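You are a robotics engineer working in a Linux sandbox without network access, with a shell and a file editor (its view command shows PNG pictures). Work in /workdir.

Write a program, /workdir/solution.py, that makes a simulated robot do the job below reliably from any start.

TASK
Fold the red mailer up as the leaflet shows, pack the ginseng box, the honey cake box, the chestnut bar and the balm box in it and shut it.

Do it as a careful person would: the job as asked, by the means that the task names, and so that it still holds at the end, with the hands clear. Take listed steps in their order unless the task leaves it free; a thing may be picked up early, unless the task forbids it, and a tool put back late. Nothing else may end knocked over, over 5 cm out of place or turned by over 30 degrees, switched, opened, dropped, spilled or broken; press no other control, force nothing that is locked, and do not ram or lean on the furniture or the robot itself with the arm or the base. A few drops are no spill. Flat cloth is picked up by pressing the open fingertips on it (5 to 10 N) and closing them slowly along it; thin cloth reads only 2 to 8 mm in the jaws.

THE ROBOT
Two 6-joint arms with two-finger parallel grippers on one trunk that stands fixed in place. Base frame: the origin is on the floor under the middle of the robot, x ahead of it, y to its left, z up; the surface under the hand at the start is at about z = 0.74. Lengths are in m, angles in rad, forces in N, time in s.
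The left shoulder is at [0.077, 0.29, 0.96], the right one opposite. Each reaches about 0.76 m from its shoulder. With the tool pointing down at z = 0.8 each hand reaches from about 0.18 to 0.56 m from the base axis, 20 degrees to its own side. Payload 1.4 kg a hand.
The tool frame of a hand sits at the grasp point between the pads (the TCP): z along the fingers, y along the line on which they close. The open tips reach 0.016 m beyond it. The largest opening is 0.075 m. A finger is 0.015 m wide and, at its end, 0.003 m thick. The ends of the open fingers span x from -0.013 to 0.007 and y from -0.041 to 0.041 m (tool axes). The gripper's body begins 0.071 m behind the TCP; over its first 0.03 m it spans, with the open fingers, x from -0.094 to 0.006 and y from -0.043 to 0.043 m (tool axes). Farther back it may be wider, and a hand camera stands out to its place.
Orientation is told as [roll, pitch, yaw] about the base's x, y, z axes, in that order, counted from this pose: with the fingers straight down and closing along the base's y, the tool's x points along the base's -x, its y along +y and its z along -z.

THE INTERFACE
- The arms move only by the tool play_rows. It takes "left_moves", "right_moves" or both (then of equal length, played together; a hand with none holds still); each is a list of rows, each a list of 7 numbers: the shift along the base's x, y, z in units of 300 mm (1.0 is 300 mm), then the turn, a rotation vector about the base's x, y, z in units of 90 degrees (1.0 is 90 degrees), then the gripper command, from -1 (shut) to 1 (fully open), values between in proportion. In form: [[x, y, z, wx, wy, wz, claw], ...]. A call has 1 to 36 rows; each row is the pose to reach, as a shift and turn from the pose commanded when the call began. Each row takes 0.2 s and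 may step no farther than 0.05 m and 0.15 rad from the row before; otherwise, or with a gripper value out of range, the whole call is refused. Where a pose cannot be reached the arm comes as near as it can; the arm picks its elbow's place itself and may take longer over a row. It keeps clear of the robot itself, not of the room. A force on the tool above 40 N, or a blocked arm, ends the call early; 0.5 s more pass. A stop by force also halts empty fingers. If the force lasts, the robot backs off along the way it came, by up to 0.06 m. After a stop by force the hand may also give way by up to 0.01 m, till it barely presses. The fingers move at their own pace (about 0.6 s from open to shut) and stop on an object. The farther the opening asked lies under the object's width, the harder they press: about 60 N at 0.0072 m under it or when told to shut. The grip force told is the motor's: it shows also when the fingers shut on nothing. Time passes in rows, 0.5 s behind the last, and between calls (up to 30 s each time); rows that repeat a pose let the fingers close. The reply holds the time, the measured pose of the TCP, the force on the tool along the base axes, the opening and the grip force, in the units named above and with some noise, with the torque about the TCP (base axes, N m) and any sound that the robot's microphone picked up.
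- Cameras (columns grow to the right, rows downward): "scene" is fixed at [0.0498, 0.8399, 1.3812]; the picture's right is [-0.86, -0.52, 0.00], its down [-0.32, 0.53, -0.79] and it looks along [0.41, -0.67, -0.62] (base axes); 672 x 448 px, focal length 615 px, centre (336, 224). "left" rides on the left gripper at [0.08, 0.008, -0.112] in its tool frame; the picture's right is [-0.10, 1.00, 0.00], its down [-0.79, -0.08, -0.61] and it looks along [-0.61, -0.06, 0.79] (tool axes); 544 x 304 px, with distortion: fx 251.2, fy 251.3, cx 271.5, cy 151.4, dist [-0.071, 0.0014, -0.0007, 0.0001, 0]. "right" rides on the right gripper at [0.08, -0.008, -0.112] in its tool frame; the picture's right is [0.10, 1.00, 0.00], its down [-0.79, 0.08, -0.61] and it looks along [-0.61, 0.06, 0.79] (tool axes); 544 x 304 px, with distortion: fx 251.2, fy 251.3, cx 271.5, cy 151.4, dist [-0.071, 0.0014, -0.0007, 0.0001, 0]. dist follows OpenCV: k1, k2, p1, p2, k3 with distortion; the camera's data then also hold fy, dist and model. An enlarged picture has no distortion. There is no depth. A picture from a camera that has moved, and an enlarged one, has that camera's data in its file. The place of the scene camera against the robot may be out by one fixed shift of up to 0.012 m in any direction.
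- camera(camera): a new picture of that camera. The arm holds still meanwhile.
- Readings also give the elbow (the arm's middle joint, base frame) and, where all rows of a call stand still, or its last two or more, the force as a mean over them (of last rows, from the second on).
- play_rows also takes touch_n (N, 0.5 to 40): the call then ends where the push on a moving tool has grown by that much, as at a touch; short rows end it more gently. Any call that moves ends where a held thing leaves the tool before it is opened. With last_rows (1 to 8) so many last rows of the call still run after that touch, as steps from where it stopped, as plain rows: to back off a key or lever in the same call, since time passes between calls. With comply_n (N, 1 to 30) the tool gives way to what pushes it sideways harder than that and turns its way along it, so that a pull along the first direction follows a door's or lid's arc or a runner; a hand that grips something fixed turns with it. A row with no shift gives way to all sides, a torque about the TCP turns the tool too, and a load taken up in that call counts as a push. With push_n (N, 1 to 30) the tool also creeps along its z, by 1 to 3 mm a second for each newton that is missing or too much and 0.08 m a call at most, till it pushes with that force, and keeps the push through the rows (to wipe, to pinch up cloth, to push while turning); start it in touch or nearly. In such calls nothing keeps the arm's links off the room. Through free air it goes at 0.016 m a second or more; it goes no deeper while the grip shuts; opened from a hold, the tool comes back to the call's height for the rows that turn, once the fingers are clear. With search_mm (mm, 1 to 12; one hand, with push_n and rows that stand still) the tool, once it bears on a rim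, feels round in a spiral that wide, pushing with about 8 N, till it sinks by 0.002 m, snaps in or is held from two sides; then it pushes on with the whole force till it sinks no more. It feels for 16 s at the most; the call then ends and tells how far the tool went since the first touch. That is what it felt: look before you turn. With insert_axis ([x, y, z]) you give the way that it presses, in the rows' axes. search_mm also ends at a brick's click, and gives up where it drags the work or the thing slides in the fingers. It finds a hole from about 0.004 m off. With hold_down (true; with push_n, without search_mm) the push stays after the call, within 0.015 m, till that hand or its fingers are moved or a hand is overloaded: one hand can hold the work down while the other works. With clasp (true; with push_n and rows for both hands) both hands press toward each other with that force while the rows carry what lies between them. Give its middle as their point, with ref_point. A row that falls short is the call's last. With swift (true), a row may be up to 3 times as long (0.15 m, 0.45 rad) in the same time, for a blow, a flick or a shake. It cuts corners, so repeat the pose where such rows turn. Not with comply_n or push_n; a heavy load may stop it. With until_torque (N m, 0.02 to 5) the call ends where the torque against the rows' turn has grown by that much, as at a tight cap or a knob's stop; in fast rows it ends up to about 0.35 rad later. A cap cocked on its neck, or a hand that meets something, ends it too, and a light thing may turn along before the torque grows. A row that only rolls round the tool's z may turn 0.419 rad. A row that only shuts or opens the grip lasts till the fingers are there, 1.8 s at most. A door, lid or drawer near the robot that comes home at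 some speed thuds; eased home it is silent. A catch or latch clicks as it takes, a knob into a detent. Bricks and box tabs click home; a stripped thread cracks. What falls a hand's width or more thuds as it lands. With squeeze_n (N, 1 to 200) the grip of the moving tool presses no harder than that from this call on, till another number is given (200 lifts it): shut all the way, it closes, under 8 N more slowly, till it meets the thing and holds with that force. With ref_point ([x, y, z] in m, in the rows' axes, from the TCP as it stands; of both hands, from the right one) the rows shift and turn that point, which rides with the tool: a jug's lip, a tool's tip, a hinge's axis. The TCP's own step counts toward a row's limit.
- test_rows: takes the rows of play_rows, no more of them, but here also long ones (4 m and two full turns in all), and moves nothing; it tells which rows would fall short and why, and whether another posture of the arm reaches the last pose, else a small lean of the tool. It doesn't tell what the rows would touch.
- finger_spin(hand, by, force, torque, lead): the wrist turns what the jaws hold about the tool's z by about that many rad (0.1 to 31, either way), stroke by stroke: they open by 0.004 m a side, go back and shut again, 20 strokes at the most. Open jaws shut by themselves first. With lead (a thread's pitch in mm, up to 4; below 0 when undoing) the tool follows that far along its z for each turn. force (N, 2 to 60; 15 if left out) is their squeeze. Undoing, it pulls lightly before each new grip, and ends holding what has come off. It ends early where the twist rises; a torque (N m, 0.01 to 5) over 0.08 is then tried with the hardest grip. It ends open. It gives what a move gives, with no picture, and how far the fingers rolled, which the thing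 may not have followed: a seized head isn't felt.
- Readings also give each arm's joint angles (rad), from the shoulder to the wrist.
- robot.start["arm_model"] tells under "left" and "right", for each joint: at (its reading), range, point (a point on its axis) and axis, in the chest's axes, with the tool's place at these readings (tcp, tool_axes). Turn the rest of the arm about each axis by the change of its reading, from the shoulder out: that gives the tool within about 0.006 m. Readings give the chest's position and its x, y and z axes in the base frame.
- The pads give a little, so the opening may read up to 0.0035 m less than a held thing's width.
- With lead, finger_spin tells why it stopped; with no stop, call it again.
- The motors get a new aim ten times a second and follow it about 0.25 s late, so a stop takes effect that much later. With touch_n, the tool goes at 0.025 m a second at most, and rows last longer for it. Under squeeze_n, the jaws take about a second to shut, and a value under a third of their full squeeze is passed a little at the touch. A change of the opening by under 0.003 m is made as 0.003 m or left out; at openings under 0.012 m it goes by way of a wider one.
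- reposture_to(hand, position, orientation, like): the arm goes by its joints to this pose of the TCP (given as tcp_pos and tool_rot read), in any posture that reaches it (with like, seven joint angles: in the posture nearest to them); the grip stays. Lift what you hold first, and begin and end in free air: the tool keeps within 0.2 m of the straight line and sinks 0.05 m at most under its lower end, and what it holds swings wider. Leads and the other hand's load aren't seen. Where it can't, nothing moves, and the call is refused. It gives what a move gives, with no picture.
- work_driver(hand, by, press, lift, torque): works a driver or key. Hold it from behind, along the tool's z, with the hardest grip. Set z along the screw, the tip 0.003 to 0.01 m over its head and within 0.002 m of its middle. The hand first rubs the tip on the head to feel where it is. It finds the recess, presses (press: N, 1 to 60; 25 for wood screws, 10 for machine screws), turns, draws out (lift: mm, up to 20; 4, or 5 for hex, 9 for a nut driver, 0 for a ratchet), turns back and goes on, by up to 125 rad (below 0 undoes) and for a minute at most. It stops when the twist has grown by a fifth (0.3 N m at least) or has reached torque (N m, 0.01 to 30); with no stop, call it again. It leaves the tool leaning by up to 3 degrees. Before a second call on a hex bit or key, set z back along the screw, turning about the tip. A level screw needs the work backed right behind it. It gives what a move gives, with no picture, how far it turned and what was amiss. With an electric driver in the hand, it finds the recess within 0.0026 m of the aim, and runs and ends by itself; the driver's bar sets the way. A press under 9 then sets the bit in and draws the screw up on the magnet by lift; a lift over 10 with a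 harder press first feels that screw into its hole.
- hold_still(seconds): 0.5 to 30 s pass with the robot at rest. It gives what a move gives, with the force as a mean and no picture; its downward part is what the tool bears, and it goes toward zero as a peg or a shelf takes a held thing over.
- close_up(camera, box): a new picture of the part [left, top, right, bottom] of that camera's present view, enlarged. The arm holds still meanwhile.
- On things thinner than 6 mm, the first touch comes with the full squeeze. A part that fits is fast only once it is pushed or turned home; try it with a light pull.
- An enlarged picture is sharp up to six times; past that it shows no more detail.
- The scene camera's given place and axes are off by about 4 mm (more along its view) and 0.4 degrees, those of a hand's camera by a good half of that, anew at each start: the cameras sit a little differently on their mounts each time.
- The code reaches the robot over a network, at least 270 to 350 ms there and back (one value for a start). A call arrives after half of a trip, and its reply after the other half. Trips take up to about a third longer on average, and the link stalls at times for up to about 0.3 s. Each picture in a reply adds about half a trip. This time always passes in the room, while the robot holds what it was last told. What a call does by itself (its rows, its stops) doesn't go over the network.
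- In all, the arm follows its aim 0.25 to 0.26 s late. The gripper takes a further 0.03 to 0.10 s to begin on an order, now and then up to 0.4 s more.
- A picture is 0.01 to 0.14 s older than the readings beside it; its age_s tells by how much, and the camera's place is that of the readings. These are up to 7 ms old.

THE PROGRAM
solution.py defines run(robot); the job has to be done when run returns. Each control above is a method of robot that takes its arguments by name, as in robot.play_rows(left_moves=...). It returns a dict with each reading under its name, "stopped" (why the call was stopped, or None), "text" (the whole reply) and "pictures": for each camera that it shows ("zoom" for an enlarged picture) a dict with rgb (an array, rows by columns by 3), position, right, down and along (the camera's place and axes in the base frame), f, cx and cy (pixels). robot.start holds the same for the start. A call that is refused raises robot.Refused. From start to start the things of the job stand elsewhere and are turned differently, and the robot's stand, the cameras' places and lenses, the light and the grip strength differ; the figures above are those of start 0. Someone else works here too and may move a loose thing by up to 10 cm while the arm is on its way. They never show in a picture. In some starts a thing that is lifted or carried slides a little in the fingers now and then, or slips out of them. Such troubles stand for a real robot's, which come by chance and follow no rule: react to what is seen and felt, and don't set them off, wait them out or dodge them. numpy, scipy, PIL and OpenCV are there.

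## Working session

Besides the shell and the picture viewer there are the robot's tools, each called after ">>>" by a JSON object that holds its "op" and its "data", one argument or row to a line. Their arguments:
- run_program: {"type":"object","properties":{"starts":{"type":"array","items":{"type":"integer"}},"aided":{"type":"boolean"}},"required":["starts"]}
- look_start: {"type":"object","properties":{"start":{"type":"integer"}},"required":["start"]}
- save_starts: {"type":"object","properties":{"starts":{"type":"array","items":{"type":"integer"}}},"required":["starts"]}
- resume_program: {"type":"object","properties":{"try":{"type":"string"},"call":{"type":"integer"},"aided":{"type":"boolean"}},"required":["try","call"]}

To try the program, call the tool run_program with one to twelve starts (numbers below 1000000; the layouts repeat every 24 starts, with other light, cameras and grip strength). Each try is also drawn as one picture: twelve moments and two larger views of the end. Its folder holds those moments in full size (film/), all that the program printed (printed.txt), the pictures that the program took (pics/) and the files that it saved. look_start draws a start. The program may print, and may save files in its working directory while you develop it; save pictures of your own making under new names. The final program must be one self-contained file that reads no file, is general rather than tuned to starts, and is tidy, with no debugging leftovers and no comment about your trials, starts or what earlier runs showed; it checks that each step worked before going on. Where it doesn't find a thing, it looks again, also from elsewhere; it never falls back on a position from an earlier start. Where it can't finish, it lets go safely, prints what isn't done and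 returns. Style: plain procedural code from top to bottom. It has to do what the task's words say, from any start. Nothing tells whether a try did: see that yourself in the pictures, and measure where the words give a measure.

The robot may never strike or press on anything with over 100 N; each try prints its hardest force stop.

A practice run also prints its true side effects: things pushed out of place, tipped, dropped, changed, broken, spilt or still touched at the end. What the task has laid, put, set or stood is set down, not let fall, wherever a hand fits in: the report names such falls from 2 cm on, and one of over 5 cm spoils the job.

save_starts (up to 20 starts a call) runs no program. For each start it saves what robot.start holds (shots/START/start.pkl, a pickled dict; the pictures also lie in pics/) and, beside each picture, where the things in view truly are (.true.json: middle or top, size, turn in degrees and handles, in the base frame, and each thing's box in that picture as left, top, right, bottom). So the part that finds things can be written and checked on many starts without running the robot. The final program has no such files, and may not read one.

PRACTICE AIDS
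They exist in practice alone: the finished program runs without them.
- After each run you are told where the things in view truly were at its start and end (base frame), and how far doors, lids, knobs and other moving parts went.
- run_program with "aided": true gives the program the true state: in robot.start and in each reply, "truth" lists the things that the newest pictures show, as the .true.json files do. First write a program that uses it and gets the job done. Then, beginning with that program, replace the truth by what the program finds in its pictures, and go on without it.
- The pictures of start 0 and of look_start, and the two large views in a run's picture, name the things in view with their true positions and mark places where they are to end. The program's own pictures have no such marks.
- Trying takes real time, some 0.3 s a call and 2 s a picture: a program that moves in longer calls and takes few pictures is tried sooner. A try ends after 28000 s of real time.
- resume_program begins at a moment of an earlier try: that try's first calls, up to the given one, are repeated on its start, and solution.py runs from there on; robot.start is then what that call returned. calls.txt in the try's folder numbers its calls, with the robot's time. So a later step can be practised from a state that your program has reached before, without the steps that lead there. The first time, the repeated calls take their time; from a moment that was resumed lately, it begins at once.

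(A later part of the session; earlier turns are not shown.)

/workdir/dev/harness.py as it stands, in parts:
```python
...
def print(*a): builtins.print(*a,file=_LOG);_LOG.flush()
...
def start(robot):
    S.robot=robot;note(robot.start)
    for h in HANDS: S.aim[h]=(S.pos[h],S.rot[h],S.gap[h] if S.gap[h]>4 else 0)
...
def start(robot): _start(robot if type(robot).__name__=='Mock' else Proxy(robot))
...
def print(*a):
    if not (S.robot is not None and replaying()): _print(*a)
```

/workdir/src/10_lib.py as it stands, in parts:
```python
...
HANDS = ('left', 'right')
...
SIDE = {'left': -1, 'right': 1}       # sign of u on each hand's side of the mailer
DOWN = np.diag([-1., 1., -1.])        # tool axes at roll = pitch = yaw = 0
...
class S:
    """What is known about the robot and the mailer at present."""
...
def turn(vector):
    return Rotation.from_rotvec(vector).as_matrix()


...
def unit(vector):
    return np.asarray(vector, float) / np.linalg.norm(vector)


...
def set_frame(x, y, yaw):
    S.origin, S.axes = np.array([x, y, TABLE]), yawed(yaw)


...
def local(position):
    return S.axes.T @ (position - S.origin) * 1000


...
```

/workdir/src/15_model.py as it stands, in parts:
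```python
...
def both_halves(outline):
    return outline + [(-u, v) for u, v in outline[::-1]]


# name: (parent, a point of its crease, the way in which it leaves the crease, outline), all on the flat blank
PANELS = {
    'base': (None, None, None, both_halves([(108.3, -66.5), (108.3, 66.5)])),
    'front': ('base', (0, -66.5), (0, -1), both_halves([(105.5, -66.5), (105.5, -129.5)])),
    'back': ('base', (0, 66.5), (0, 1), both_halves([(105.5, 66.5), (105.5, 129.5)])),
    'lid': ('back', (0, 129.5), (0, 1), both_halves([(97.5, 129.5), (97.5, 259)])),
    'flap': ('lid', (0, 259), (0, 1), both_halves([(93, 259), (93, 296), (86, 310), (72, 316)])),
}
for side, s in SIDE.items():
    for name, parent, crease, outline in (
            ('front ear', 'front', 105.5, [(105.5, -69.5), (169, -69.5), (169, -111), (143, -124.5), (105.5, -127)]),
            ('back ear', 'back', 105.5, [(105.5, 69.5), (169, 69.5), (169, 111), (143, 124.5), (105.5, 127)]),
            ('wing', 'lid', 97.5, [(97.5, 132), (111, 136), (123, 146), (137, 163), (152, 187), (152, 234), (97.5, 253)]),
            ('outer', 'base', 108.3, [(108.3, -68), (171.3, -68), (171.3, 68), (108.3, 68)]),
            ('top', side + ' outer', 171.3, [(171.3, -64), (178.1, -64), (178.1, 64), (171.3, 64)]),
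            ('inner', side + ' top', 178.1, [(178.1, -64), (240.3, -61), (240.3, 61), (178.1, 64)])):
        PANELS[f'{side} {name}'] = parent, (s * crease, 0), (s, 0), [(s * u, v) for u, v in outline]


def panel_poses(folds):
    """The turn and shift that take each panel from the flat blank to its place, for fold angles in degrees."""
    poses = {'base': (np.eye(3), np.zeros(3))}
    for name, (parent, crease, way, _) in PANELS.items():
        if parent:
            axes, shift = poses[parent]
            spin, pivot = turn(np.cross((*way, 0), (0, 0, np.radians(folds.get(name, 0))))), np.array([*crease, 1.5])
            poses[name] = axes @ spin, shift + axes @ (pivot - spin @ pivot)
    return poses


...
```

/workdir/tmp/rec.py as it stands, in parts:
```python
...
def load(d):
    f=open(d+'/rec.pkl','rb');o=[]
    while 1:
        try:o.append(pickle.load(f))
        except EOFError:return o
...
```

View /workdir/tmp/m1.png

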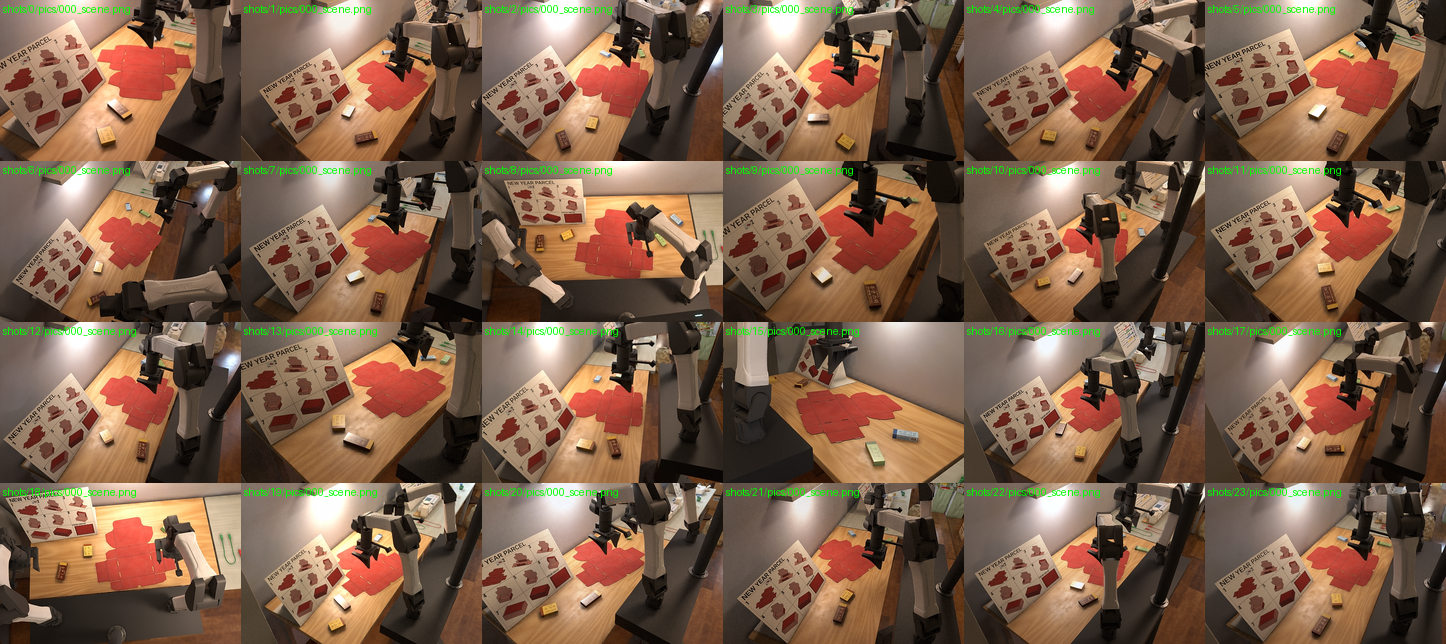

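```bash
cd /workdir && cat > tmp/v0.py <<'E'
import glob,pickle,json
for f in sorted(glob.glob('/workdir/src/[12]*.py')): exec(open(f).read())
np.set_printoptions(precision=2,suppress=True,linewidth=200)
def proj(c,P):
    P=np.asarray(P,float);d=P-c['position'];x=d@c['right'];y=d@c['down'];z=d@c['along'];x=x/z;y=y/z
    if 'dist' in c:
        k1,k2,p1,p2,k3=c['dist'];r2=x*x+y*y;g=1+k1*r2+k2*r2*r2+k3*r2**3
        x,y=x*g+2*p1*x*y+p2*(r2+2*x*x),y*g+p1*(r2+2*y*y)+2*p2*x*y
    return np.stack([c['cx']+c['f']*x,c['cy']+c.get('fy',c['f'])*y],-1)
def K(run,pat): return [pickle.load(open(f,'rb')) for f in sorted(glob.glob(f'/workdir/runs/{run}/k*{pat}*.pkl'))]
def truth(i,cam='scene'): return {t['name']:t for t in json.load(open(f'/workdir/shots/{i}/pics/000_{cam}.true.json'))['things']}
E
cat > tmp/v1.py <<'E'
exec(open('/workdir/tmp/v0.py').read())
for i in (0,1,6,8,9,13,15,18,19):
    s=pickle.load(open(f'shots/{i}/start.pkl','rb'));m=truth(i)['red mailer'];set_frame(*m['centre'][:2],m['yaw']);o=str(i)
    for cam in ('scene','left','right'):
        c=s['pictures'][cam];im=cv2.GaussianBlur(c['rgb'].astype(np.float32),(0,0),1)
        for pts in ([(u,v,3) for u in range(-90,91,15) for v in range(-110,250,15)],[(sg*u,v,0) for sg in(1,-1) for u in range(185,240,8) for v in range(95,200,8)]):
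            p=proj(c,S.origin+np.array(pts)@S.axes.T/1000).round().astype(int);ok=(p[:,0]>=0)&(p[:,0]<im.shape[1])&(p[:,1]>=0)&(p[:,1]<im.shape[0]);x=im[p[ok,1],p[ok,0]]
            x=x[(x[:,0]-x[:,2])>.3*x[:,0]+8]
            if len(x)>15: o+=f" {cam[0]}:r{np.median(x[:,0]):.0f} h{np.median((x[:,1]-x[:,2])/(x[:,0]-x[:,2])):.2f} g{np.median(x[:,1]/x[:,0]):.2f} b{np.median(x[:,2]/x[:,0]):.2f}"
    print(o)
Z=K('044_start18','zoom');set_frame(.317,-.143,-85)
from scipy.optimize import least_squares
k=3;U,V=np.meshgrid(np.arange(-5,250,1/k),np.arange(322,-138,-1/k));P=S.origin+np.stack([U,V,U*0+3],-1)@S.axes.T/1000
c=Z[0]['pic'];out=cv2.remap(c['rgb'],*proj(c,P).astype(np.float32).transpose(2,0,1),cv2.INTER_CUBIC)
for z in Z[2:]:
    c=z['pic'];p=proj(c,P).astype(np.float32);ok=(p[...,0]>2)&(p[...,0]<669)&(p[...,1]>2)&(p[...,1]<445);out[ok]=cv2.remap(c['rgb'],p[...,0],p[...,1],cv2.INTER_CUBIC)[ok]
np.save('tmp/flat.npy',out)
g=out.astype(np.float32);h=((g[...,1]-g[...,2])/(g[...,0]-g[...,2]+5)<.25)&(g[...,0]>1.6*g[...,1])
cs=max(cv2.findContours(cv2.morphologyEx(h.astype(np.uint8),cv2.MORPH_OPEN,np.ones((3,3))),cv2.RETR_EXTERNAL,cv2.CHAIN_APPROX_NONE)[0],key=len)
a=cv2.approxPolyDP(cs,2.2,True)[:,0];print(np.c_[a[:,0]/k-5,322-a[:,1]/k].round(1).tolist())
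E
python3 tmp/v1.py
```

```text
0 s:r218 h0.10 g0.36 b0.29 s:r204 h0.44 g0.73 b0.53 l:r217 h0.10 g0.37 b0.30 l:r254 h0.63 g0.84 b0.56 r:r189 h0.10 g0.35 b0.28 r:r239 h0.50 g0.72 b0.45
1 s:r212 h0.10 g0.37 b0.29 s:r244 h0.54 g0.81 b0.60 l:r198 h0.10 g0.38 b0.31 l:r244 h0.51 g0.75 b0.49 r:r227 h0.09 g0.39 b0.33 r:r240 h0.45 g0.78 b0.59
6 s:r183 h0.09 g0.37 b0.30 s:r230 h0.49 g0.74 b0.47 l:r230 h0.10 g0.41 b0.34 r:r217 h0.09 g0.38 b0.31 r:r83 h0.44 g0.70 b0.49
8 s:r187 h0.11 g0.36 b0.28 s:r233 h0.49 g0.72 b0.46 l:r218 h0.11 g0.38 b0.30 l:r239 h0.51 g0.76 b0.52 r:r169 h0.11 g0.35 b0.27 r:r198 h0.48 g0.69 b0.39
9 s:r153 h0.12 g0.35 b0.26 s:r154 h0.46 g0.72 b0.47 l:r164 h0.12 g0.38 b0.30 l:r200 h0.52 g0.73 b0.44 r:r165 h0.12 g0.38 b0.29 r:r226 h0.53 g0.75 b0.47
13 s:r195 h0.11 g0.38 b0.30 s:r232 h0.51 g0.73 b0.44 l:r186 h0.11 g0.40 b0.32 l:r226 h0.56 g0.76 b0.47 r:r190 h0.11 g0.39 b0.31 r:r195 h0.53 g0.74 b0.48
15 s:r167 h0.11 g0.37 b0.30 s:r207 h0.51 g0.74 b0.46 l:r227 h0.11 g0.41 b0.33 l:r237 h0.55 g0.79 b0.53 r:r175 h0.11 g0.37 b0.29 r:r165 h0.49 g0.70 b0.43
18 s:r225 h0.11 g0.38 b0.30 s:r251 h0.52 g0.76 b0.50 l:r243 h0.12 g0.40 b0.32 l:r251 h0.55 g0.82 b0.60 r:r206 h0.11 g0.38 b0.31 r:r248 h0.53 g0.75 b0.47
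19 s:r239 h0.13 g0.39 b0.30 s:r140 h0.31 g0.62 b0.41 l:r223 h0.12 g0.39 b0.31 l:r253 h0.57 g0.80 b0.53 r:r250 h0.13 g0.41 b0.31 r:r156 h0.35 g0.62 b0.41
[[77.3, 316.7], [-5.0, 316.7], [-5.0, -123.7], [-1.0, -120.3], [3.7, -119.0], [10.0, -121.0], [13.3, -124.3], [14.7, -128.7], [16.3, -130.0], [104.7, -130.3], [109.0, -130.0], [113.7, -127.7], [148.3, -125.0], [172.7, -112.0], [172.3, -74.3], [168.3, -70.3], [112.0, -70.7], [110.7, -69.7], [111.3, -68.3], [175.0, -69.0], [177.3, -68.3], [178.3, -64.7], [243.7, -61.7], [245.0, -61.0], [245.3, -49.0], [247.7, -47.0], [246.0, -45.0], [246.0, -26.3], [247.3, -24.0], [245.0, -22.0], [245.0, 20.3], [247.7, 23.7], [246.0, 26.7], [246.0, 43.7], [247.7, 46.3], [245.0, 48.3], [245.0, 60.3], [179.3, 63.3], [177.7, 64.3], [177.0, 67.7], [164.7, 68.7], [169.0, 70.0], [172.7, 74.0], [172.3, 112.0], [148.0, 125.0], [112.0, 127.3], [108.7, 130.7], [103.3, 131.3], [104.0, 132.7], [112.3, 134.3], [119.7, 138.0], [126.3, 143.7], [139.0, 158.0], [153.0, 181.0], [156.3, 188.7], [156.3, 233.7], [103.0, 253.7], [103.0, 259.0], [97.3, 261.3], [97.3, 296.3], [95.7, 303.7], [92.0, 309.3], [83.3, 315.3]]
```

```bash
cd /workdir && python3 - <<'E'
s=open('src/15_model.py').read()
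a=s.index("PANELS = {");b=s.index("def panel_poses")
s=s[:a]+'''PANELS = {
    'base': (None, None, None, both_halves([(108.3, -66.5), (108.3, 66.5)])),
    'front': ('base', (0, -66.5), (0, -1), both_halves([(0.1, -119), (6.5, -121), (10, -124.5), (12, -129.8), (105.5, -129.8), (105.5, -66.5)])),
    'back': ('base', (0, 66.5), (0, 1), both_halves([(105.5, 66.5), (105.5, 129.5)])),
    'lid': ('back', (0, 129.5), (0, 1), both_halves([(99.3, 129.5), (99.3, 259)])),
    'flap': ('lid', (0, 259), (0, 1), both_halves([(93.5, 259), (93.5, 297), (91.5, 304), (88, 309.5), (81, 314), (74, 315.8)])),
}
for side, s in SIDE.items():
    ear = [(105, 70.3), (165, 70.3), (168.7, 74), (168.7, 112), (144.5, 124.8), (105, 127.5)]
    for name, parent, crease, outline in (
            ('front ear', 'front', 105, [(u, -v) for u, v in ear]),
            ('back ear', 'back', 105, ear),
            ('wing', 'lid', 97.5, [(97.5, 132), (109, 134), (116, 137.7), (123, 143.4), (135.5, 157.7), (149.3, 181),
                                   (152.4, 188.4), (152.4, 233.3), (97.5, 254)]),
            ('outer', 'base', 108.3, [(108.3, -68.3), (171.3, -68.3), (171.3, 68.3), (108.3, 68.3)]),
            ('top', side + ' outer', 171.3, [(171.3, -66), (178.1, -64), (178.1, 64), (171.3, 66)]),
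            ('inner', side + ' top', 178.1, [(178.1, -64), (241, -61), (241, 61), (178.1, 64)])):
        PANELS[f'{side} {name}'] = parent, (s * crease, 0), (s, 0), [(s * u, v) for u, v in outline]


'''+s[b:]
open('src/15_model.py','w').write(s)
E
cat > src/20_see.py <<'E'


# ---------------------------------------------------------------- seeing the mailer

def project(view, points):
    """Pixels of points that are given in a camera's own axes."""
    x, y = np.moveaxis(np.clip(points[..., :2] / np.maximum(points[..., 2:], 1e-3), -1.6, 1.6), -1, 0)
    k1, k2, p1, p2, k3 = view.get('dist', np.zeros(5))
    r2 = x * x + y * y
    radial = 1 + r2 * (k1 + r2 * (k2 + r2 * k3))
    x, y = x * radial + 2 * p1 * x * y + p2 * (r2 + 2 * x * x), y * radial + p1 * (r2 + 2 * y * y) + 2 * p2 * x * y
    return np.stack([view['cx'] + view['f'] * x, view['cy'] + view.get('fy', view['f']) * y], -1)


def sample(image, pixels):
    """The image at pixels of any shape; 0 outside it."""
    x, y = (pixels[..., i].reshape(-1, 1).astype(np.float32) for i in (0, 1))
    parts = [cv2.remap(image, x[i:i + 30000], y[i:i + 30000], cv2.INTER_LINEAR) for i in range(0, len(x), 30000)]
    return np.concatenate(parts).reshape(pixels.shape[:-1] + image.shape[2:])


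def ramp(values, zero, one):
    return np.clip((values - zero) / (one - zero), 0, 1)


def redness(rgb):
    """1 where a picture shows the red card, -1 where it surely does not, 0 where the dark robot may hide it."""
    r, g, b = np.moveaxis(cv2.GaussianBlur(rgb.astype(np.float32), (0, 0), 0.7), -1, 0)
    red = ramp(g / (r + 1), 0.66, 0.44) * ramp((g - b) / (np.maximum(r - b, 0) + 2), 0.42, 0.22)
    return (red * ramp(r, 20, 45) - (1 - red) * ramp(g, 50, 75)).astype(np.float32)


def rims(spacing=6):
    """Points along the edge of every panel, on the flat blank."""
    points = {}
    for name, (*_, outline) in PANELS.items():
        corners = np.array([(u, v, 1.5) for u, v in outline])
        points[name] = np.vstack([np.linspace(a, b, int(np.linalg.norm(b - a) / spacing) + 1, endpoint=False)
                                  for a, b in zip(corners, np.roll(corners, -1, 0))])
    return points


RIMS = rims()


def silhouette(view, eye, folds):
    """Points of the mailer's outline as a camera sees it, by panel: their flat places, pixels and outward normals."""
    position, axes = eye
    drawn, seen = np.zeros(view['red'].shape, np.uint8), {}
    for name, (spin, shift) in panel_poses(folds).items():
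        flat = RIMS[name] + (0, 0, 1.5 * np.sign((position - shift) @ spin[:, 2] - 1.5))
        points = (flat @ spin.T + shift - position) @ axes
        pixels = project(view, points)
        if (points[:, 2] > 20).any():
            cv2.fillPoly(drawn, [np.round(pixels * 16).astype(np.int32)], 1, shift=4)
            seen[name] = flat, pixels, (np.abs(points[:, :2]) < 1.3 * points[:, 2:]).all(1)
    found, size = {}, np.array(drawn.shape[::-1])
    for name, (flat, pixels, ahead) in seen.items():
        along = np.roll(pixels, -1, 0) - pixels
        middle = pixels + along / 2
        normal = along[:, ::-1] * (1, -1) / (np.linalg.norm(along, axis=1, keepdims=True) + 1e-9)
        normal *= np.sign((normal * middle).sum(1) @ np.linalg.norm(along, axis=1))
        free = sample(drawn, middle[:, None] + normal[:, None] * [[2.5], [4.5], [7]]).max(1) == 0
        keep = free & ahead & np.roll(ahead, -1) & ((middle > 3) & (middle < size - 4)).all(1)
        if keep.any():
            found[name] = (flat + np.roll(flat, -1, 0))[keep] / 2, middle[keep], normal[keep]
    return found


def find_edges(view, outline, reach):
    """For each point of an outline, the nearest step from red to not red along its normal."""
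    edges, steps = {}, np.arange(-reach - 4, reach + 5)
    for name, (flat, pixels, normal) in outline.items():
        profile = sample(view['red'], pixels[:, None] + normal[:, None] * steps[:, None])
        windows = np.lib.stride_tricks.sliding_window_view(profile, 9, 1)
        inner, outer = windows[..., :4].mean(2), -windows[..., 5:].mean(2)
        best = (np.minimum(inner, outer) + 0.3 * (inner + outer) - 0.3 * np.abs(steps[4:-4]) / reach).argmax(1)
        rows = np.arange(len(best))
        clear = np.minimum(inner, outer)[rows, best] > 0.4
        offset = steps[4:-4][best] + np.clip(windows[rows, best], 0, 1).sum(1) / (inner[rows, best].clip(0.4)) - 4.5
        if clear.any():
            edges[name] = flat[clear], (pixels + normal * offset[:, None])[clear], normal[clear]
    return edges


def misfit(view, eye, poses, edges):
    """By how many pixels the mailer's outline misses the edges found for it."""
    if not edges:
        return np.zeros(0)
    points = np.vstack([flat @ poses[name][0].T + poses[name][1] for name, (flat, _, _) in edges.items()])
    pixels, normals = (np.vstack([edge[i] for edge in edges.values()]) for i in (1, 2))
    return ((project(view, (points - eye[0]) @ eye[1]) - pixels) * normals).sum(1)


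def fit(views, model, spread, reaches=(24, 14, 8, 4, 3)):
    """Finds the small corrections with which model(corrections) -> (cameras, folds) matches the pictures.

    Gives them, how uncertain each one stays, and how many points of the outline were found in place.
    """
    x, spread = np.zeros(len(spread)), np.asarray(spread, float)
    for reach in reaches:
        eyes, folds = model(x * spread)
        edges = [find_edges(view, silhouette(view, eye, folds), reach) for view, eye in zip(views, eyes)]

        def errors(x):
            eyes, folds = model(x * spread)
            poses = panel_poses(folds)
            return np.concatenate([misfit(view, eye, poses, found) for view, eye, found in zip(views, eyes, edges)])

        error = errors(x)
        slopes = np.stack([(errors(x + step) - error) / 0.01 for step in np.eye(len(x)) * 0.01], 1)
        change = np.zeros(len(x))
        for scale in (reach, reach / 2, reach / 4, reach / 4):
            weight = 1 / (1 + ((error + slopes @ change) / scale) ** 2) ** 2 / (2 + reach / 3) ** 2
            normal = slopes.T @ (slopes * weight[:, None]) + np.eye(len(x))
            change = -np.linalg.solve(normal, slopes.T @ (weight * error) + x)
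        x += change
    return x * spread, np.sqrt(np.diag(np.linalg.inv(normal))) * spread, int((np.abs(errors(x)) < 1.5).sum())
E
cat > tmp/v2.py <<'E'
exec(open('/workdir/tmp/v0.py').read())
import sys,time
from PIL import Image
def mk(pic):
    v=dict(pic);v['red']=redness(pic['rgb']);return v
def eye0(pic): return local(pic['position']),S.axes.T@np.stack([pic['right'],pic['down'],pic['along']],1)
def draw(v,eye,folds={}):
    im=v['rgb'].copy()
    for n,(f,p,nn) in silhouette(v,eye,folds).items():
        for q in p: cv2.circle(im,(int(round(q[0])),int(round(q[1]))),1,(0,255,255),-1)
    return im
def mont(ims,cols,sc,out='tmp/m1.png'):
    w,h=int(max(i.shape[1] for i in ims)*sc),int(max(i.shape[0] for i in ims)*sc);M=Image.new('RGB',(w*cols,h*((len(ims)+cols-1)//cols)))
    for i,a in enumerate(ims): M.paste(Image.fromarray(a).resize((int(a.shape[1]*sc),int(a.shape[0]*sc)),Image.LANCZOS),(i%cols*w,i//cols*h))
    M.save(out)
if __name__=='__main__':
  res={}
  for i in (9,13,14,18):
    m=truth(i)['red mailer'];set_frame(*m['centre'][:2],m['yaw']);ims=[]
    for k in K(f'044_start{i}','_[lr]'):
        v=mk(k['pic']);p,R=eye0(k['pic']);h='left' if k['tag'][0]=='l' else 'right';tcp=local(np.array(k['r'][h+'_tcp_pos']))
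        def model(x): Q=turn(x[3:]);return [(tcp+x[:3]+Q@(p-tcp),Q@R)],{}
        t=time.time();x,sd,n=fit([v],model,[8]*3+[.06]*3,(30,24,16,10,6,4,3,3))
        res[i,k['tag']]=(x,sd,n,k['r'])
        if i==13:
            print(k['tag'],x[:3].round(1),np.degrees(x[3:]).round(1),sd[:3].round(1),n,round(time.time()-t,2))
            if h=='right': ims.append(draw(v,model(x)[0][0]))
    if i==13: mont(ims[:15],5,.5)
  pickle.dump(res,open('tmp/free.pkl','wb'))
E
python3 tmp/v2.py
```

```text
l0 [10.5 -1.3  0.2] [ 4.3 -1.7 -0.1] [2.9 1.2 1.5] 204 0.24
l1 [6.1 2.1 4.8] [ 4.7 -2.2 -0.3] [3.  1.6 2.1] 164 0.23
l2 [ 9.5 -3.7  5.3] [ 3.9 -1.5 -0. ] [3.  1.3 3.8] 148 0.23
l3 [13.3 -6.5  0.6] [ 3.4 -2.3 -0.5] [2.7 0.8 4.4] 99 0.21
l4 [ 8.7 -9.4  3.6] [ 2.9 -3.6 -0.3] [4.7 1.1 3. ] 165 0.31
l5 [-0.6  2.4  3.2] [4.6 0.1 0.5] [1.4 0.9 3.2] 144 0.32
l6 [2.6 0.4 0.2] [ 4.4 -0.4  0.4] [3.2 1.7 3.9] 69 0.3
l7 [-0.6 -1.9  1.3] [ 3.9  1.6 -0.2] [1.5 2.  2.1] 202 0.25
l8 [ 3.8 -3.8 -2.3] [ 4.3  1.1 -0.6] [1.2 3.3 3.6] 165 0.26
l9 [ 2.7 -1.7  7.8] [ 4.3  0.1 -0.3] [1.1 1.5 1.5] 146 0.22
l10 [ 6.  -5.3 13.6] [ 3.8 -1.4  0.4] [3.3 3.5 3. ] 157 0.21
l11 [ 3.3 -2.2  1. ] [ 4.2 -0.2 -0.5] [2.3 2.4 4.3] 144 0.22
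l12 [11.6 -1.8 -0.1] [ 4.3 -1.8 -0. ] [2.7 1.  1.1] 206 0.22
l13 [6.9 2.2 4.4] [ 4.7 -2.3 -0.5] [3.1 1.6 2.1] 164 0.22
l14 [12.1 -2.8  3.6] [ 4.  -2.7 -0.2] [3.5 0.8 0.9] 186 0.29
lfree [6.9 0.8 4.1] [ 4.3 -2.5 -0.7] [3.7 1.4 1.2] 134 0.39
ltouch [6.5 0.7 3.8] [ 4.3 -2.5 -1. ] [4.  1.9 1.2] 128 0.34
lpush [6.8 2.7 6.1] [ 4.7 -2.8 -1.1] [4.  1.8 1.2] 125 0.26
r0 [-2.7 -0.5  4.1] [0.9 1.2 3. ] [3.3 1.4 1.2] 181 0.26
r1 [ 0.9 -1.4  4.1] [ 0.9 -0.3  3. ] [3.9 2.8 1.9] 151 0.25
r2 [-3.5  0.8  2.7] [1.7 1.6 3. ] [2.5 2.1 3.9] 132 0.24
r3 [-4.9 -0.4  0.5] [-0.1  1.6  3.2] [2.5 1.4 4.7] 78 0.23
r4 [-5.3 -1.7 -1.1] [-0.1 -0.3  3.4] [2.7 1.  3.7] 140 0.25
r5 [ 2.1 -2.6  4.9] [2.6 0.6 3.3] [1.7 0.8 2.3] 147 0.25
r6 [ 1.2 -1.8  3.7] [2.5 1.3 2.5] [1.8 1.7 3.1] 92 0.25
r7 [3.7 1.1 3.9] [4.5 1.  1.9] [0.9 1.4 2.3] 201 0.27
r8 [3.7 2.7 2.5] [4.8 1.8 1. ] [1.9 2.4 3.5] 141 0.24
r9 [ 4.2 -0.7  4. ] [4.4 0.4 2.1] [1.5 5.  2.8] 125 0.24
r10 [-1.  -2.3  6.1] [2.8 0.  2.6] [2.9 4.  2.5] 132 0.22
r11 [ 4.7 -0.5  3.8] [4.  1.6 2. ] [2.4 2.6 3.1] 149 0.28
r12 [-3.1 -0.7  3.1] [0.9 1.  3.1] [3.1 1.3 1. ] 168 0.28
r13 [ 0.1 -2.5  3.5] [ 0.9 -0.2  3.4] [3.8 2.7 1.9] 155 0.24
r14 [-2.5 -1.4  2.4] [ 0.6 -0.1  3.1] [2.6 1.1 1.4] 163 0.26
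rfree [0.1 0.  3.4] [ 0.4 -0.1  3. ] [0.8 0.7 0.6] 134 0.28
rtouch [ 0.2 -0.3  3.4] [ 0.6 -0.1  3.1] [1.2 0.9 0.9] 129 0.26
rpush [-0.6  0.6  5.2] [1.1 0.1 3.2] [0.7 1.  0.6] 127 0.25
```

View /workdir/tmp/m1.png

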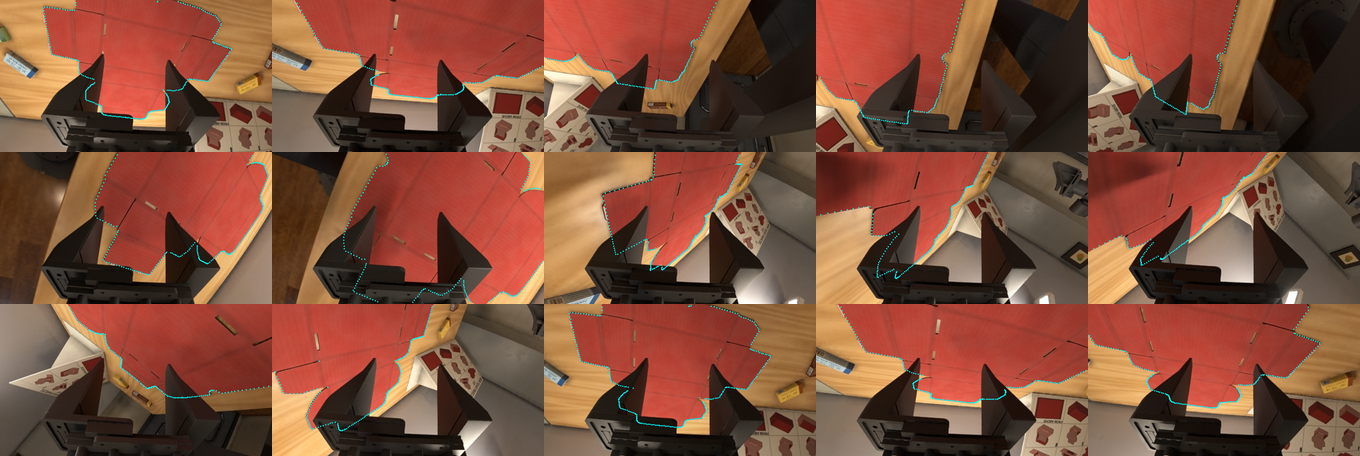

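```bash
cd /workdir && cat > tmp/v3.py <<'E'
exec(open('/workdir/tmp/v2.py').read().split("if __name__")[0])
def joint_lines(hand, position, axes):
    wrist = position - axes @ (0.0439, 0, 0.1663)
    foot = np.array([0.06, -0.3 * SIDE[hand], 0.96])
    up=np.array([0,0,1.])
    ahead = unit((wrist - foot) * (1, 1, 0))
    across = np.cross(up, ahead)
    link = unit(axes[:, 2] - across * (across @ axes[:, 2]))
    shoulder, pitch = foot + 0.02 * ahead, wrist - 0.074 * link
    span = np.linalg.norm(pitch - shoulder)
    rise = np.arccos(np.clip((0.264 ** 2 + span ** 2 - 0.2522 ** 2) / (2 * 0.264 * span), -1, 1))
    elbow = shoulder + turn(-rise * across) @ (pitch - shoulder) * 0.264 / span
    return [(foot, up), (shoulder, across), (elbow, across), (pitch, across), (wrist, np.cross(link, across)), (wrist, axes[:, 2])]
def bent(L,p,R,d):
    for (c,a),t in zip(L[::-1],d[::-1]):
        Q=turn(a*t);p,R=c+Q@(p-c),Q@R
    return p,R
def grav(L,p,R):
    ms=[(1.2,(L[1][0]+L[2][0])/2,1),(1.0,(L[2][0]+L[3][0])/2,2),(.4,L[3][0],3),(.4,L[4][0],4),(.8,p-.11*R[:,2]-.035*R[:,0],5)]
    return np.array([sum(a@np.cross(c2-c,(0,0,-9.8*m)) for m,c2,j in ms if j>=i) for i,(c,a) in enumerate(L)])
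free=pickle.load(open('tmp/free.pkl','rb'))
def prep(i,h):
    out=[]
    for k in K(f'044_start{i}','_'+h[0]):
        if 'push' in k['tag']: continue
        v=mk(k['pic']);r=k['r'];p=np.array(r[h+'_tcp_pos']);R=Rotation.from_euler('xyz',r[h+'_tool_rot']).as_matrix()@DOWN
        c=k['pic'];v.update(tag=k['tag'],p=p,R=R,L=joint_lines(h,p,R),mp=R.T@(c['position']-p),mR=R.T@np.stack([c['right'],c['down'],c['along']],1));v['g']=grav(v['L'],p,R);out.append(v)
    return out
def pose(v,x): 
    p,R=bent(v['L'],v['p'],v['R'],x[:6]+v['g']*np.r_[0,x[12:17]]);return p+x[17:20],R
def mdl(V):
    def model(x):
        E=[]
        for v in V:
            p,R=pose(v,x);E.append((local(p+R@(v['mp']+x[6:9])),S.axes.T@R@turn(x[9:12])@v['mR']))
        return E,{}
    return model
if __name__=='__main__':
  for i in map(int,sys.argv[1:]):
    m=truth(i)['red mailer'];set_frame(*m['centre'][:2],m['yaw'])
    for h in HANDS:
        V=prep(i,h)
        for name,gs in (('off',1e-6),('sag',.01)):
            sp=[.02,.02,.02,.06,.06,.06]+[.0025]*3+[.005]*3+[gs]*5+[.001]*3
            x,sd,n=fit(V,mdl(V),sp,(28,20,12,6,3,3))
            E,_=mdl(V)(x);P=panel_poses({});rms=[np.median(np.abs(misfit(v,e,P,find_edges(v,silhouette(v,e,{}),10)))) for v,e in zip(V,E)]
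            print(i,h[0],name,'J',np.degrees(x[:6]).round(1),'cam',(x[6:9]*1e3).round(1),np.degrees(x[9:12]).round(2),'sag',np.degrees(x[12:17]).round(2) if gs>1e-4 else '',n,'med',np.round(np.mean(rms),2),np.round(max(rms),2),flush=True)
E
(python3 tmp/v3.py 9 13 > tmp/o1 & python3 tmp/v3.py 14 18 > tmp/o2; wait); cat tmp/o1 tmp/o2
```

```text
9 l off J [ 0.8  0.6 -1.3  3.4  0.8 -1.4] cam [ 1.3 -2.9  2.8] [ 0.18 -0.1   0.07] sag  1966 med 0.82 1.63
9 l sag J [ 0.7  0.5 -1.4  3.1  0.7 -1.5] cam [ 0.4 -2.6  2. ] [ 0.12 -0.11  0.06] sag [ 0.02  0.05  0.37 -0.63 -0.01] 2050 med 0.76 1.87
9 r off J [-0.4 -0.5  1.2 -2.6  1.6  0.6] cam [ 2.2  4.  -2.5] [-0.14 -0.3  -0.12] sag  2163 med 0.71 1.5
9 r sag J [-0.4 -1.5  1.3 -2.3  1.6  0.6] cam [ 2.5  4.  -1.4] [-0.18 -0.46 -0.12] sag [0.08 0.01 0.13 0.34 0.1 ] 2271 med 0.64 1.5
13 l off J [-1.1 -1.7  2.9 -5.6  0.5 -0.7] cam [ 2.4 -3.1 -3.3] [-0.27 -0.29  0.09] sag  1877 med 1.13 3.5
13 l sag J [-0.9 -2.8  3.1 -5.2  0.7 -0.6] cam [ 2.1 -3.6 -2.8] [ 0.   -0.35  0.1 ] sag [ 0.12 -0.06 -0.26  0.18  0.08] 2126 med 0.79 2.37
13 r off J [-0.5 -0.5  0.8 -1.3  1.2 -3.9] cam [ 1.1  1.1 -2.2] [-0.06 -0.52 -0.06] sag  2199 med 0.63 1.5
13 r sag J [-0.5 -1.1  1.  -1.3  1.2 -3.9] cam [ 0.7  1.2 -2.2] [-0.02 -0.59 -0.06] sag [ 0.06 -0.03  0.2  -0.36  0.05] 2246 med 0.61 1.5
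14 l off J [ 1.4 -0.3  0.3  1.2 -1.   1. ] cam [ 3.6 -0.5 -1.2] [ 0.49 -0.42  0.03] sag  1794 med 1.0 2.29
14 l sag J [ 1.4 -1.2  0.7  1.  -1.1  0.9] cam [ 2.8 -1.  -1.2] [ 0.3  -0.36  0.04] sag [ 0.1  -0.04  0.51 -0.75  0.03] 1947 med 0.88 2.62
14 r off J [-2.4  2.1 -4.   9.   0.6 -1.5] cam [-1.5  2.7  4.6] [-0.33  0.28 -0.08] sag  1213 med 2.06 7.27
14 r sag J [-2.2  2.4 -4.   8.2  0.5 -1.5] cam [-3.1  0.5  5.1] [-0.17  0.25 -0.02] sag [-0.   -0.01  1.03 -0.79 -0.03] 1151 med 1.82 5.5
18 l off J [ 0.6  0.4 -0.6  2.3  1.5 -0.8] cam [-0.4  1.4 -1.9] [-0.   -0.09 -0.05] sag  2131 med 0.6 1.04
18 l sag J [ 0.5  0.3 -0.5  2.1  1.4 -0.8] cam [-0.8  2.1 -1.1] [-0.02 -0.04 -0.07] sag [-0.    0.    0.38 -0.25  0.  ] 2214 med 0.56 0.9
18 r off J [-0.3  1.2 -2.6  6.2 -2.   1.4] cam [-1.6  4.2  3.5] [-0.38 -0.11 -0.11] sag  1252 med 1.79 5.34
18 r sag J [-0.2  1.6 -3.   5.8 -1.9  1.6] cam [-2.3  2.6  3.2] [-0.3  -0.2  -0.06] sag [-0.04  0.05  0.82 -0.69 -0.04] 1400 med 1.46 4.5
```

```bash
cd /workdir && cat > tmp/v4.py <<'E'
exec(open('/workdir/tmp/v3.py').read().split("if __name__")[0])
def pose(v,x): 
    p,R=bent(v['L'],v['p'],v['R'],x[:6]+v['g']*np.r_[0,x[12:17]]);Q=turn(x[20:23]);return p+x[17:20],Q@R
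for i in map(int,sys.argv[1:]):
    m=truth(i)['red mailer'];set_frame(*m['centre'][:2],m['yaw'])
    for h in HANDS:
        V=prep(i,h)
        for name,js,cs,bs,rs in (('base',.06,.0025,.03,1e-6),('tool',.06,.02,.001,1e-6),('rot',.04,.0025,.004,.06)):
            sp=[js/2,js/2,js/2,js,js,js]+[cs]*3+[.005]*3+[.003]*5+[bs]*3+[rs]*3
            x,sd,n=fit(V,mdl(V),sp,(28,20,12,6,3,3))
            E,_=mdl(V)(x);P=panel_poses({});rms=[np.median(np.abs(misfit(v,e,P,find_edges(v,silhouette(v,e,{}),10)))) for v,e in zip(V,E)]
            print(i,h[0],name,'J',np.degrees(x[:6]).round(1),'cam',(x[6:9]*1e3).round(1),'base',(x[17:20]*1e3).round(0),np.degrees(x[20:23]).round(1) if rs>1e-4 else '',n,'med',np.round(np.mean(rms),2),np.round(max(rms),2),flush=True)
E
(python3 tmp/v4.py 13 > tmp/o1 & python3 tmp/v4.py 14 18 > tmp/o2; wait); cat tmp/o1 tmp/o2
```

```text
Traceback (most recent call last):
  File "/workdir/tmp/v4.py", line 1, in <module>
    exec(open('/workdir/tmp/v3.py').read().split("if __name__")[0])
    ~~~~^^^^^^^^^^^^^^^^^^^^^^^^^^^^^^^^^^^^^^^^^^^^^^^^^^^^^^^^^^^
  File "<string>", line 1
    exec(open('/workdir/tmp/v2.py').read().split("
                                                 ^
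SyntaxError: unterminated string literal (detected at line 1)
Traceback (most recent call last):
  File "/workdir/tmp/v4.py", line 1, in <module>
    exec(open('/workdir/tmp/v3.py').read().split("if __name__")[0])
    ~~~~^^^^^^^^^^^^^^^^^^^^^^^^^^^^^^^^^^^^^^^^^^^^^^^^^^^^^^^^^^^
  File "<string>", line 1
    exec(open('/workdir/tmp/v2.py').read().split("
                                                 ^
SyntaxError: unterminated string literal (detected at line 1)
```

```bash
cd /workdir && sed -i '1s/.*/exec(open("\/workdir\/tmp\/v3.py").read().split("\\nif __name__")[0])/' tmp/v4.py && (python3 tmp/v4.py 13 > tmp/o1 & python3 tmp/v4.py 14 18 > tmp/o2; wait); cat tmp/o1 tmp/o2
```

```text
13 l base J [-0.5 -0.  -0.1 -4.4  0.8 -0.5] cam [ 0.3 -2.2  2.8] base [-16.   4.   5.]  2483 med 0.53 1.23
13 l tool J [-0.9 -3.1  3.5 -5.4  0.6 -0.6] cam [ 2.6 -4.7 -3.3] base [-2.  1. -0.]  2163 med 0.77 2.5
13 l rot J [-1.3 -0.4  0.3 -4.2  0.8 -0.5] cam [-1.7 -1.4  0.7] base [-12.   6.   3.] [-0.1 -0.5  0.8] 2539 med 0.5 0.7
13 r base J [-0.8 -0.4  0.4 -1.1  1.1 -4.1] cam [ 0.7  0.9 -0.8] base [-4.  1.  2.]  2226 med 0.64 1.5
13 r tool J [-0.5 -1.2  1.2 -1.3  1.2 -4. ] cam [ 1.   1.5 -2.3] base [-0. -0.  0.]  2250 med 0.62 1.5
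13 r rot J [-0.2  0.5  0.2 -1.1  1.5 -3.6] cam [-0.6 -0.  -2.6] base [-1. -1.  3.] [-0.3 -0.8 -0.3] 2347 med 0.53 1.09
14 l base J [ 0.6 -1.   1.3  0.3 -1.2  0.2] cam [ 4.2 -1.7 -1.4] base [8. 5. 3.]  2040 med 0.74 1.91
14 l tool J [ 1.5 -1.2  0.8  1.1 -1.1  1. ] cam [ 3.5 -1.5 -0.9] base [ 2. -0.  1.]  1894 med 0.93 2.84
14 l rot J [ 0.4  0.5  0.2  0.9 -1.8 -0.3] cam [ 2.   0.5 -2.8] base [7. 5. 4.] [ 0.5 -1.4 -0.2] 2262 med 0.64 1.5
14 r base J [-0.4 -0.2  0.6  6.4  1.3 -0.4] cam [ 1.2 -0.  -3.1] base [30. -6. -5.]  2072 med 0.67 1.5
14 r tool J [-2.3  3.2 -5.7  9.6  0.6 -1.8] cam [-1.5 -2.   7.7] base [ 2.  0. -0.]  1275 med 1.91 5.64
14 r rot J [-2.2  1.6 -0.9  6.6  2.   0.1] cam [ 0.8 -1.1 -0.1] base [19. -1. -1.] [-0.8 -0.4  2.2] 1983 med 0.67 1.5
18 l base J [ 0.2 -0.7  0.4  2.   1.3 -1. ] cam [-1.3  1.5 -2.8] base [ 8. -1. -3.]  2308 med 0.5 0.53
18 l tool J [ 0.5  0.6 -0.7  2.2  1.4 -0.8] cam [-0.7  2.1 -1.9] base [ 2. -0.  0.]  2171 med 0.56 1.01
18 l rot J [ 0.1  0.2  0.1  1.9  1.1 -1.2] cam [-1.4  1.7 -2.3] base [ 7.  1. -0.] [ 0.1 -0.5 -0.1] 2281 med 0.5 0.5
18 r base J [ 1.3  0.4  0.6  3.8 -1.3  2.5] cam [ 0.6  2.7 -2.3] base [22. -5. -0.]  1861 med 0.6 1.24
18 r tool J [-0.3  2.  -3.5  6.3 -1.9  1.5] cam [-1.4  4.1  3.7] base [1. 0. 0.]  1328 med 1.67 4.71
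18 r rot J [ 0.5  1.5 -0.6  4.3 -1.1  2.8] cam [-0.6  2.1 -0.8] base [16. -2.  2.] [-0.2 -0.7  0.9] 1794 med 0.67 1.51
```

```bash
cd /workdir && python3 - <<'E'
s=open('src/20_see.py').read()
s=s.replace("""        clear = np.minimum(inner, outer)[rows, best] > 0.4
        offset = steps[4:-4][best] + np.clip(windows[rows, best], 0, 1).sum(1) / (inner[rows, best].clip(0.4)) - 4.5
""","""        inner, outer = inner[rows, best, None], outer[rows, best, None]
        clear = np.minimum(inner, outer)[:, 0] > 0.4
        offset = steps[4:-4][best] + ramp(windows[rows, best], -outer.clip(0.4), inner.clip(0.4)).sum(1) - 4.5
""")
open('src/20_see.py','w').write(s)
E
cat > tmp/v4.py <<'E'
exec(open("/workdir/tmp/v3.py").read().split("\nif __name__")[0])
REF={h:(np.array([.35,-.15*SIDE[h],.85]),DOWN) for h in HANDS};RL={h:joint_lines(h,*REF[h]) for h in HANDS}
def pose(v,x): 
    p,R=bent(v['L'],v['p'],v['R'],x[:6]+v['g']*np.r_[0,x[12:17]]);Q=turn(x[20:23]);r=REF[h][0]
    p=p-(bent(RL[h],*REF[h],x[:6]+grav(RL[h],*REF[h])*np.r_[0,x[12:17]])[0]-r)
    if MODE=='base': p=r+Q@(p-r)
    return p+x[17:20],Q@R
for i in map(int,sys.argv[1:]):
    m=truth(i)['red mailer'];set_frame(*m['centre'][:2],m['yaw'])
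    for h in HANDS:
        V=prep(i,h)
        for name,gs,rs in (('plain',1e-6,1e-6),('sag',.01,1e-6),('base',.01,.03),('rot',.01,.03)):
            MODE=name
            sp=[.02,.02,.02,.06,.06,.06]+[.0025]*3+[.005]*3+[gs]*5+[.008]*3+[rs]*3
            x,sd,n=fit(V,mdl(V),sp,(28,20,12,6,3,3))
            E,_=mdl(V)(x);P=panel_poses({});rms=[np.median(np.abs(misfit(v,e,P,find_edges(v,silhouette(v,e,{}),10)))) for v,e in zip(V,E)]
            print(i,h[0],name,'J',np.degrees(x[:6]).round(1),'cam',(x[6:9]*1e3).round(1),'sh',(x[17:20]*1e3).round(0),np.degrees(x[12:17]).round(2) if gs>1e-4 else '',np.degrees(x[20:23]).round(1) if rs>1e-4 else '',n,np.round(np.mean(rms),2),np.round(max(rms),2),flush=True)
E
(python3 tmp/v4.py 13 > tmp/o1 & python3 tmp/v4.py 14 > tmp/o2; wait); cat tmp/o1 tmp/o2
```

```text
13 l plain J [-0.5  0.3  0.  -4.6  0.9 -0.4] cam [ 0.4 -2.   3.2] sh [ 1. -4.  2.]   2539 0.42 1.02
13 l sag J [-0.6 -0.2 -0.  -4.5  0.9 -0.5] cam [-0.5 -2.   2.8] sh [ 1. -4.  1.] [ 0.02  0.03  0.16 -0.26  0.1 ]  2547 0.41 0.95
13 l base J [-0.2  0.5 -0.2 -4.5  0.7 -0.7] cam [-1.2 -1.5  2. ] sh [ 0. -6.  1.] [0.   0.02 0.15 0.03 0.08] [ 0.1 -0.6 -0.4] 2586 0.37 0.8
13 l rot J [-0.9  0.3 -0.1 -4.5  0.7 -0.6] cam [-1.4 -1.3  2.4] sh [ 1. -6.  1.] [-0.    0.03  0.07 -0.07  0.08] [ 0.1 -0.5  0.3] 2574 0.37 0.91
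13 r plain J [-0.7  0.3  0.3 -1.4  1.  -4.1] cam [ 0.9  0.9 -0.7] sh [ 0. -2.  1.]   2346 0.6 1.17
13 r sag J [-0.7 -0.3  0.3 -1.2  1.  -4. ] cam [ 0.2  0.9 -0.6] sh [ 0. -2.  1.] [ 0.04 -0.01  0.31 -0.34  0.05]  2306 0.53 1.4
13 r base J [-0.1  0.8  0.1 -1.3  1.4 -3.6] cam [-0.4  0.2 -1.8] sh [0. 0. 0.] [-0.   -0.02  0.25  0.14  0.01] [-0.2 -0.9 -0.3] 2451 0.42 1.09
13 r rot J [-0.2  0.6  0.2 -1.4  1.4 -3.6] cam [-0.6  0.1 -1.7] sh [ 1. -0.  0.] [-0.02  0.01  0.13 -0.12  0.05] [-0.4 -0.7 -0.3] 2387 0.44 1.11
14 l plain J [ 0.6 -0.2  1.3  0.2 -1.2  0.3] cam [ 4.2 -1.8 -1.3] sh [1. 8. 2.]   1983 0.84 1.69
14 l sag J [ 0.4 -0.7  0.8  0.2 -1.2  0. ] cam [ 3.9 -1.8 -1. ] sh [1. 8. 2.] [ 0.04  0.09  0.64 -0.45  0.02]  2077 0.81 2.03
14 l base J [ 0.   0.8  0.5  0.4 -1.7 -0.6] cam [ 2.3 -0.  -4.1] sh [-0.  4.  1.] [-0.01  0.04  0.45  0.4  -0.02] [ 0.3 -1.7  0.1] 2399 0.38 0.97
14 l rot J [-0.1  0.8  0.3  0.5 -1.8 -0.4] cam [ 2.7  0.7 -2.1] sh [1. 5. 2.] [-0.03  0.08  0.21 -0.11  0.01] [ 0.5 -1.3  0.3] 2289 0.54 1.93
14 r plain J [-0.4 -0.2  1.   6.3  1.3 -0.4] cam [ 1.2  0.3 -3.5] sh [  2. -16.  -1.]   2113 0.57 1.31
14 r sag J [-0.4 -0.1  0.6  6.2  1.3 -0.4] cam [ 1.4 -0.2 -2.1] sh [  2. -16.   0.] [-0.    0.06  0.31  0.4   0.04]  2155 0.59 1.7
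14 r base J [-0.  -0.2  0.8  6.4  1.7 -0.2] cam [ 1.2 -0.7 -2.8] sh [  2. -15.   0.] [-0.    0.02  0.32  0.73 -0.05] [-0.3 -0.4 -0.1] 2228 0.48 0.9
14 r rot J [ 0.1  0.1  0.7  6.2  1.7 -0.2] cam [ 1.2 -0.9 -2.5] sh [  2. -15.   0.] [-0.01  0.02  0.27  0.52 -0.02] [-0.4 -0.4 -0.3] 2201 0.51 1.04
```

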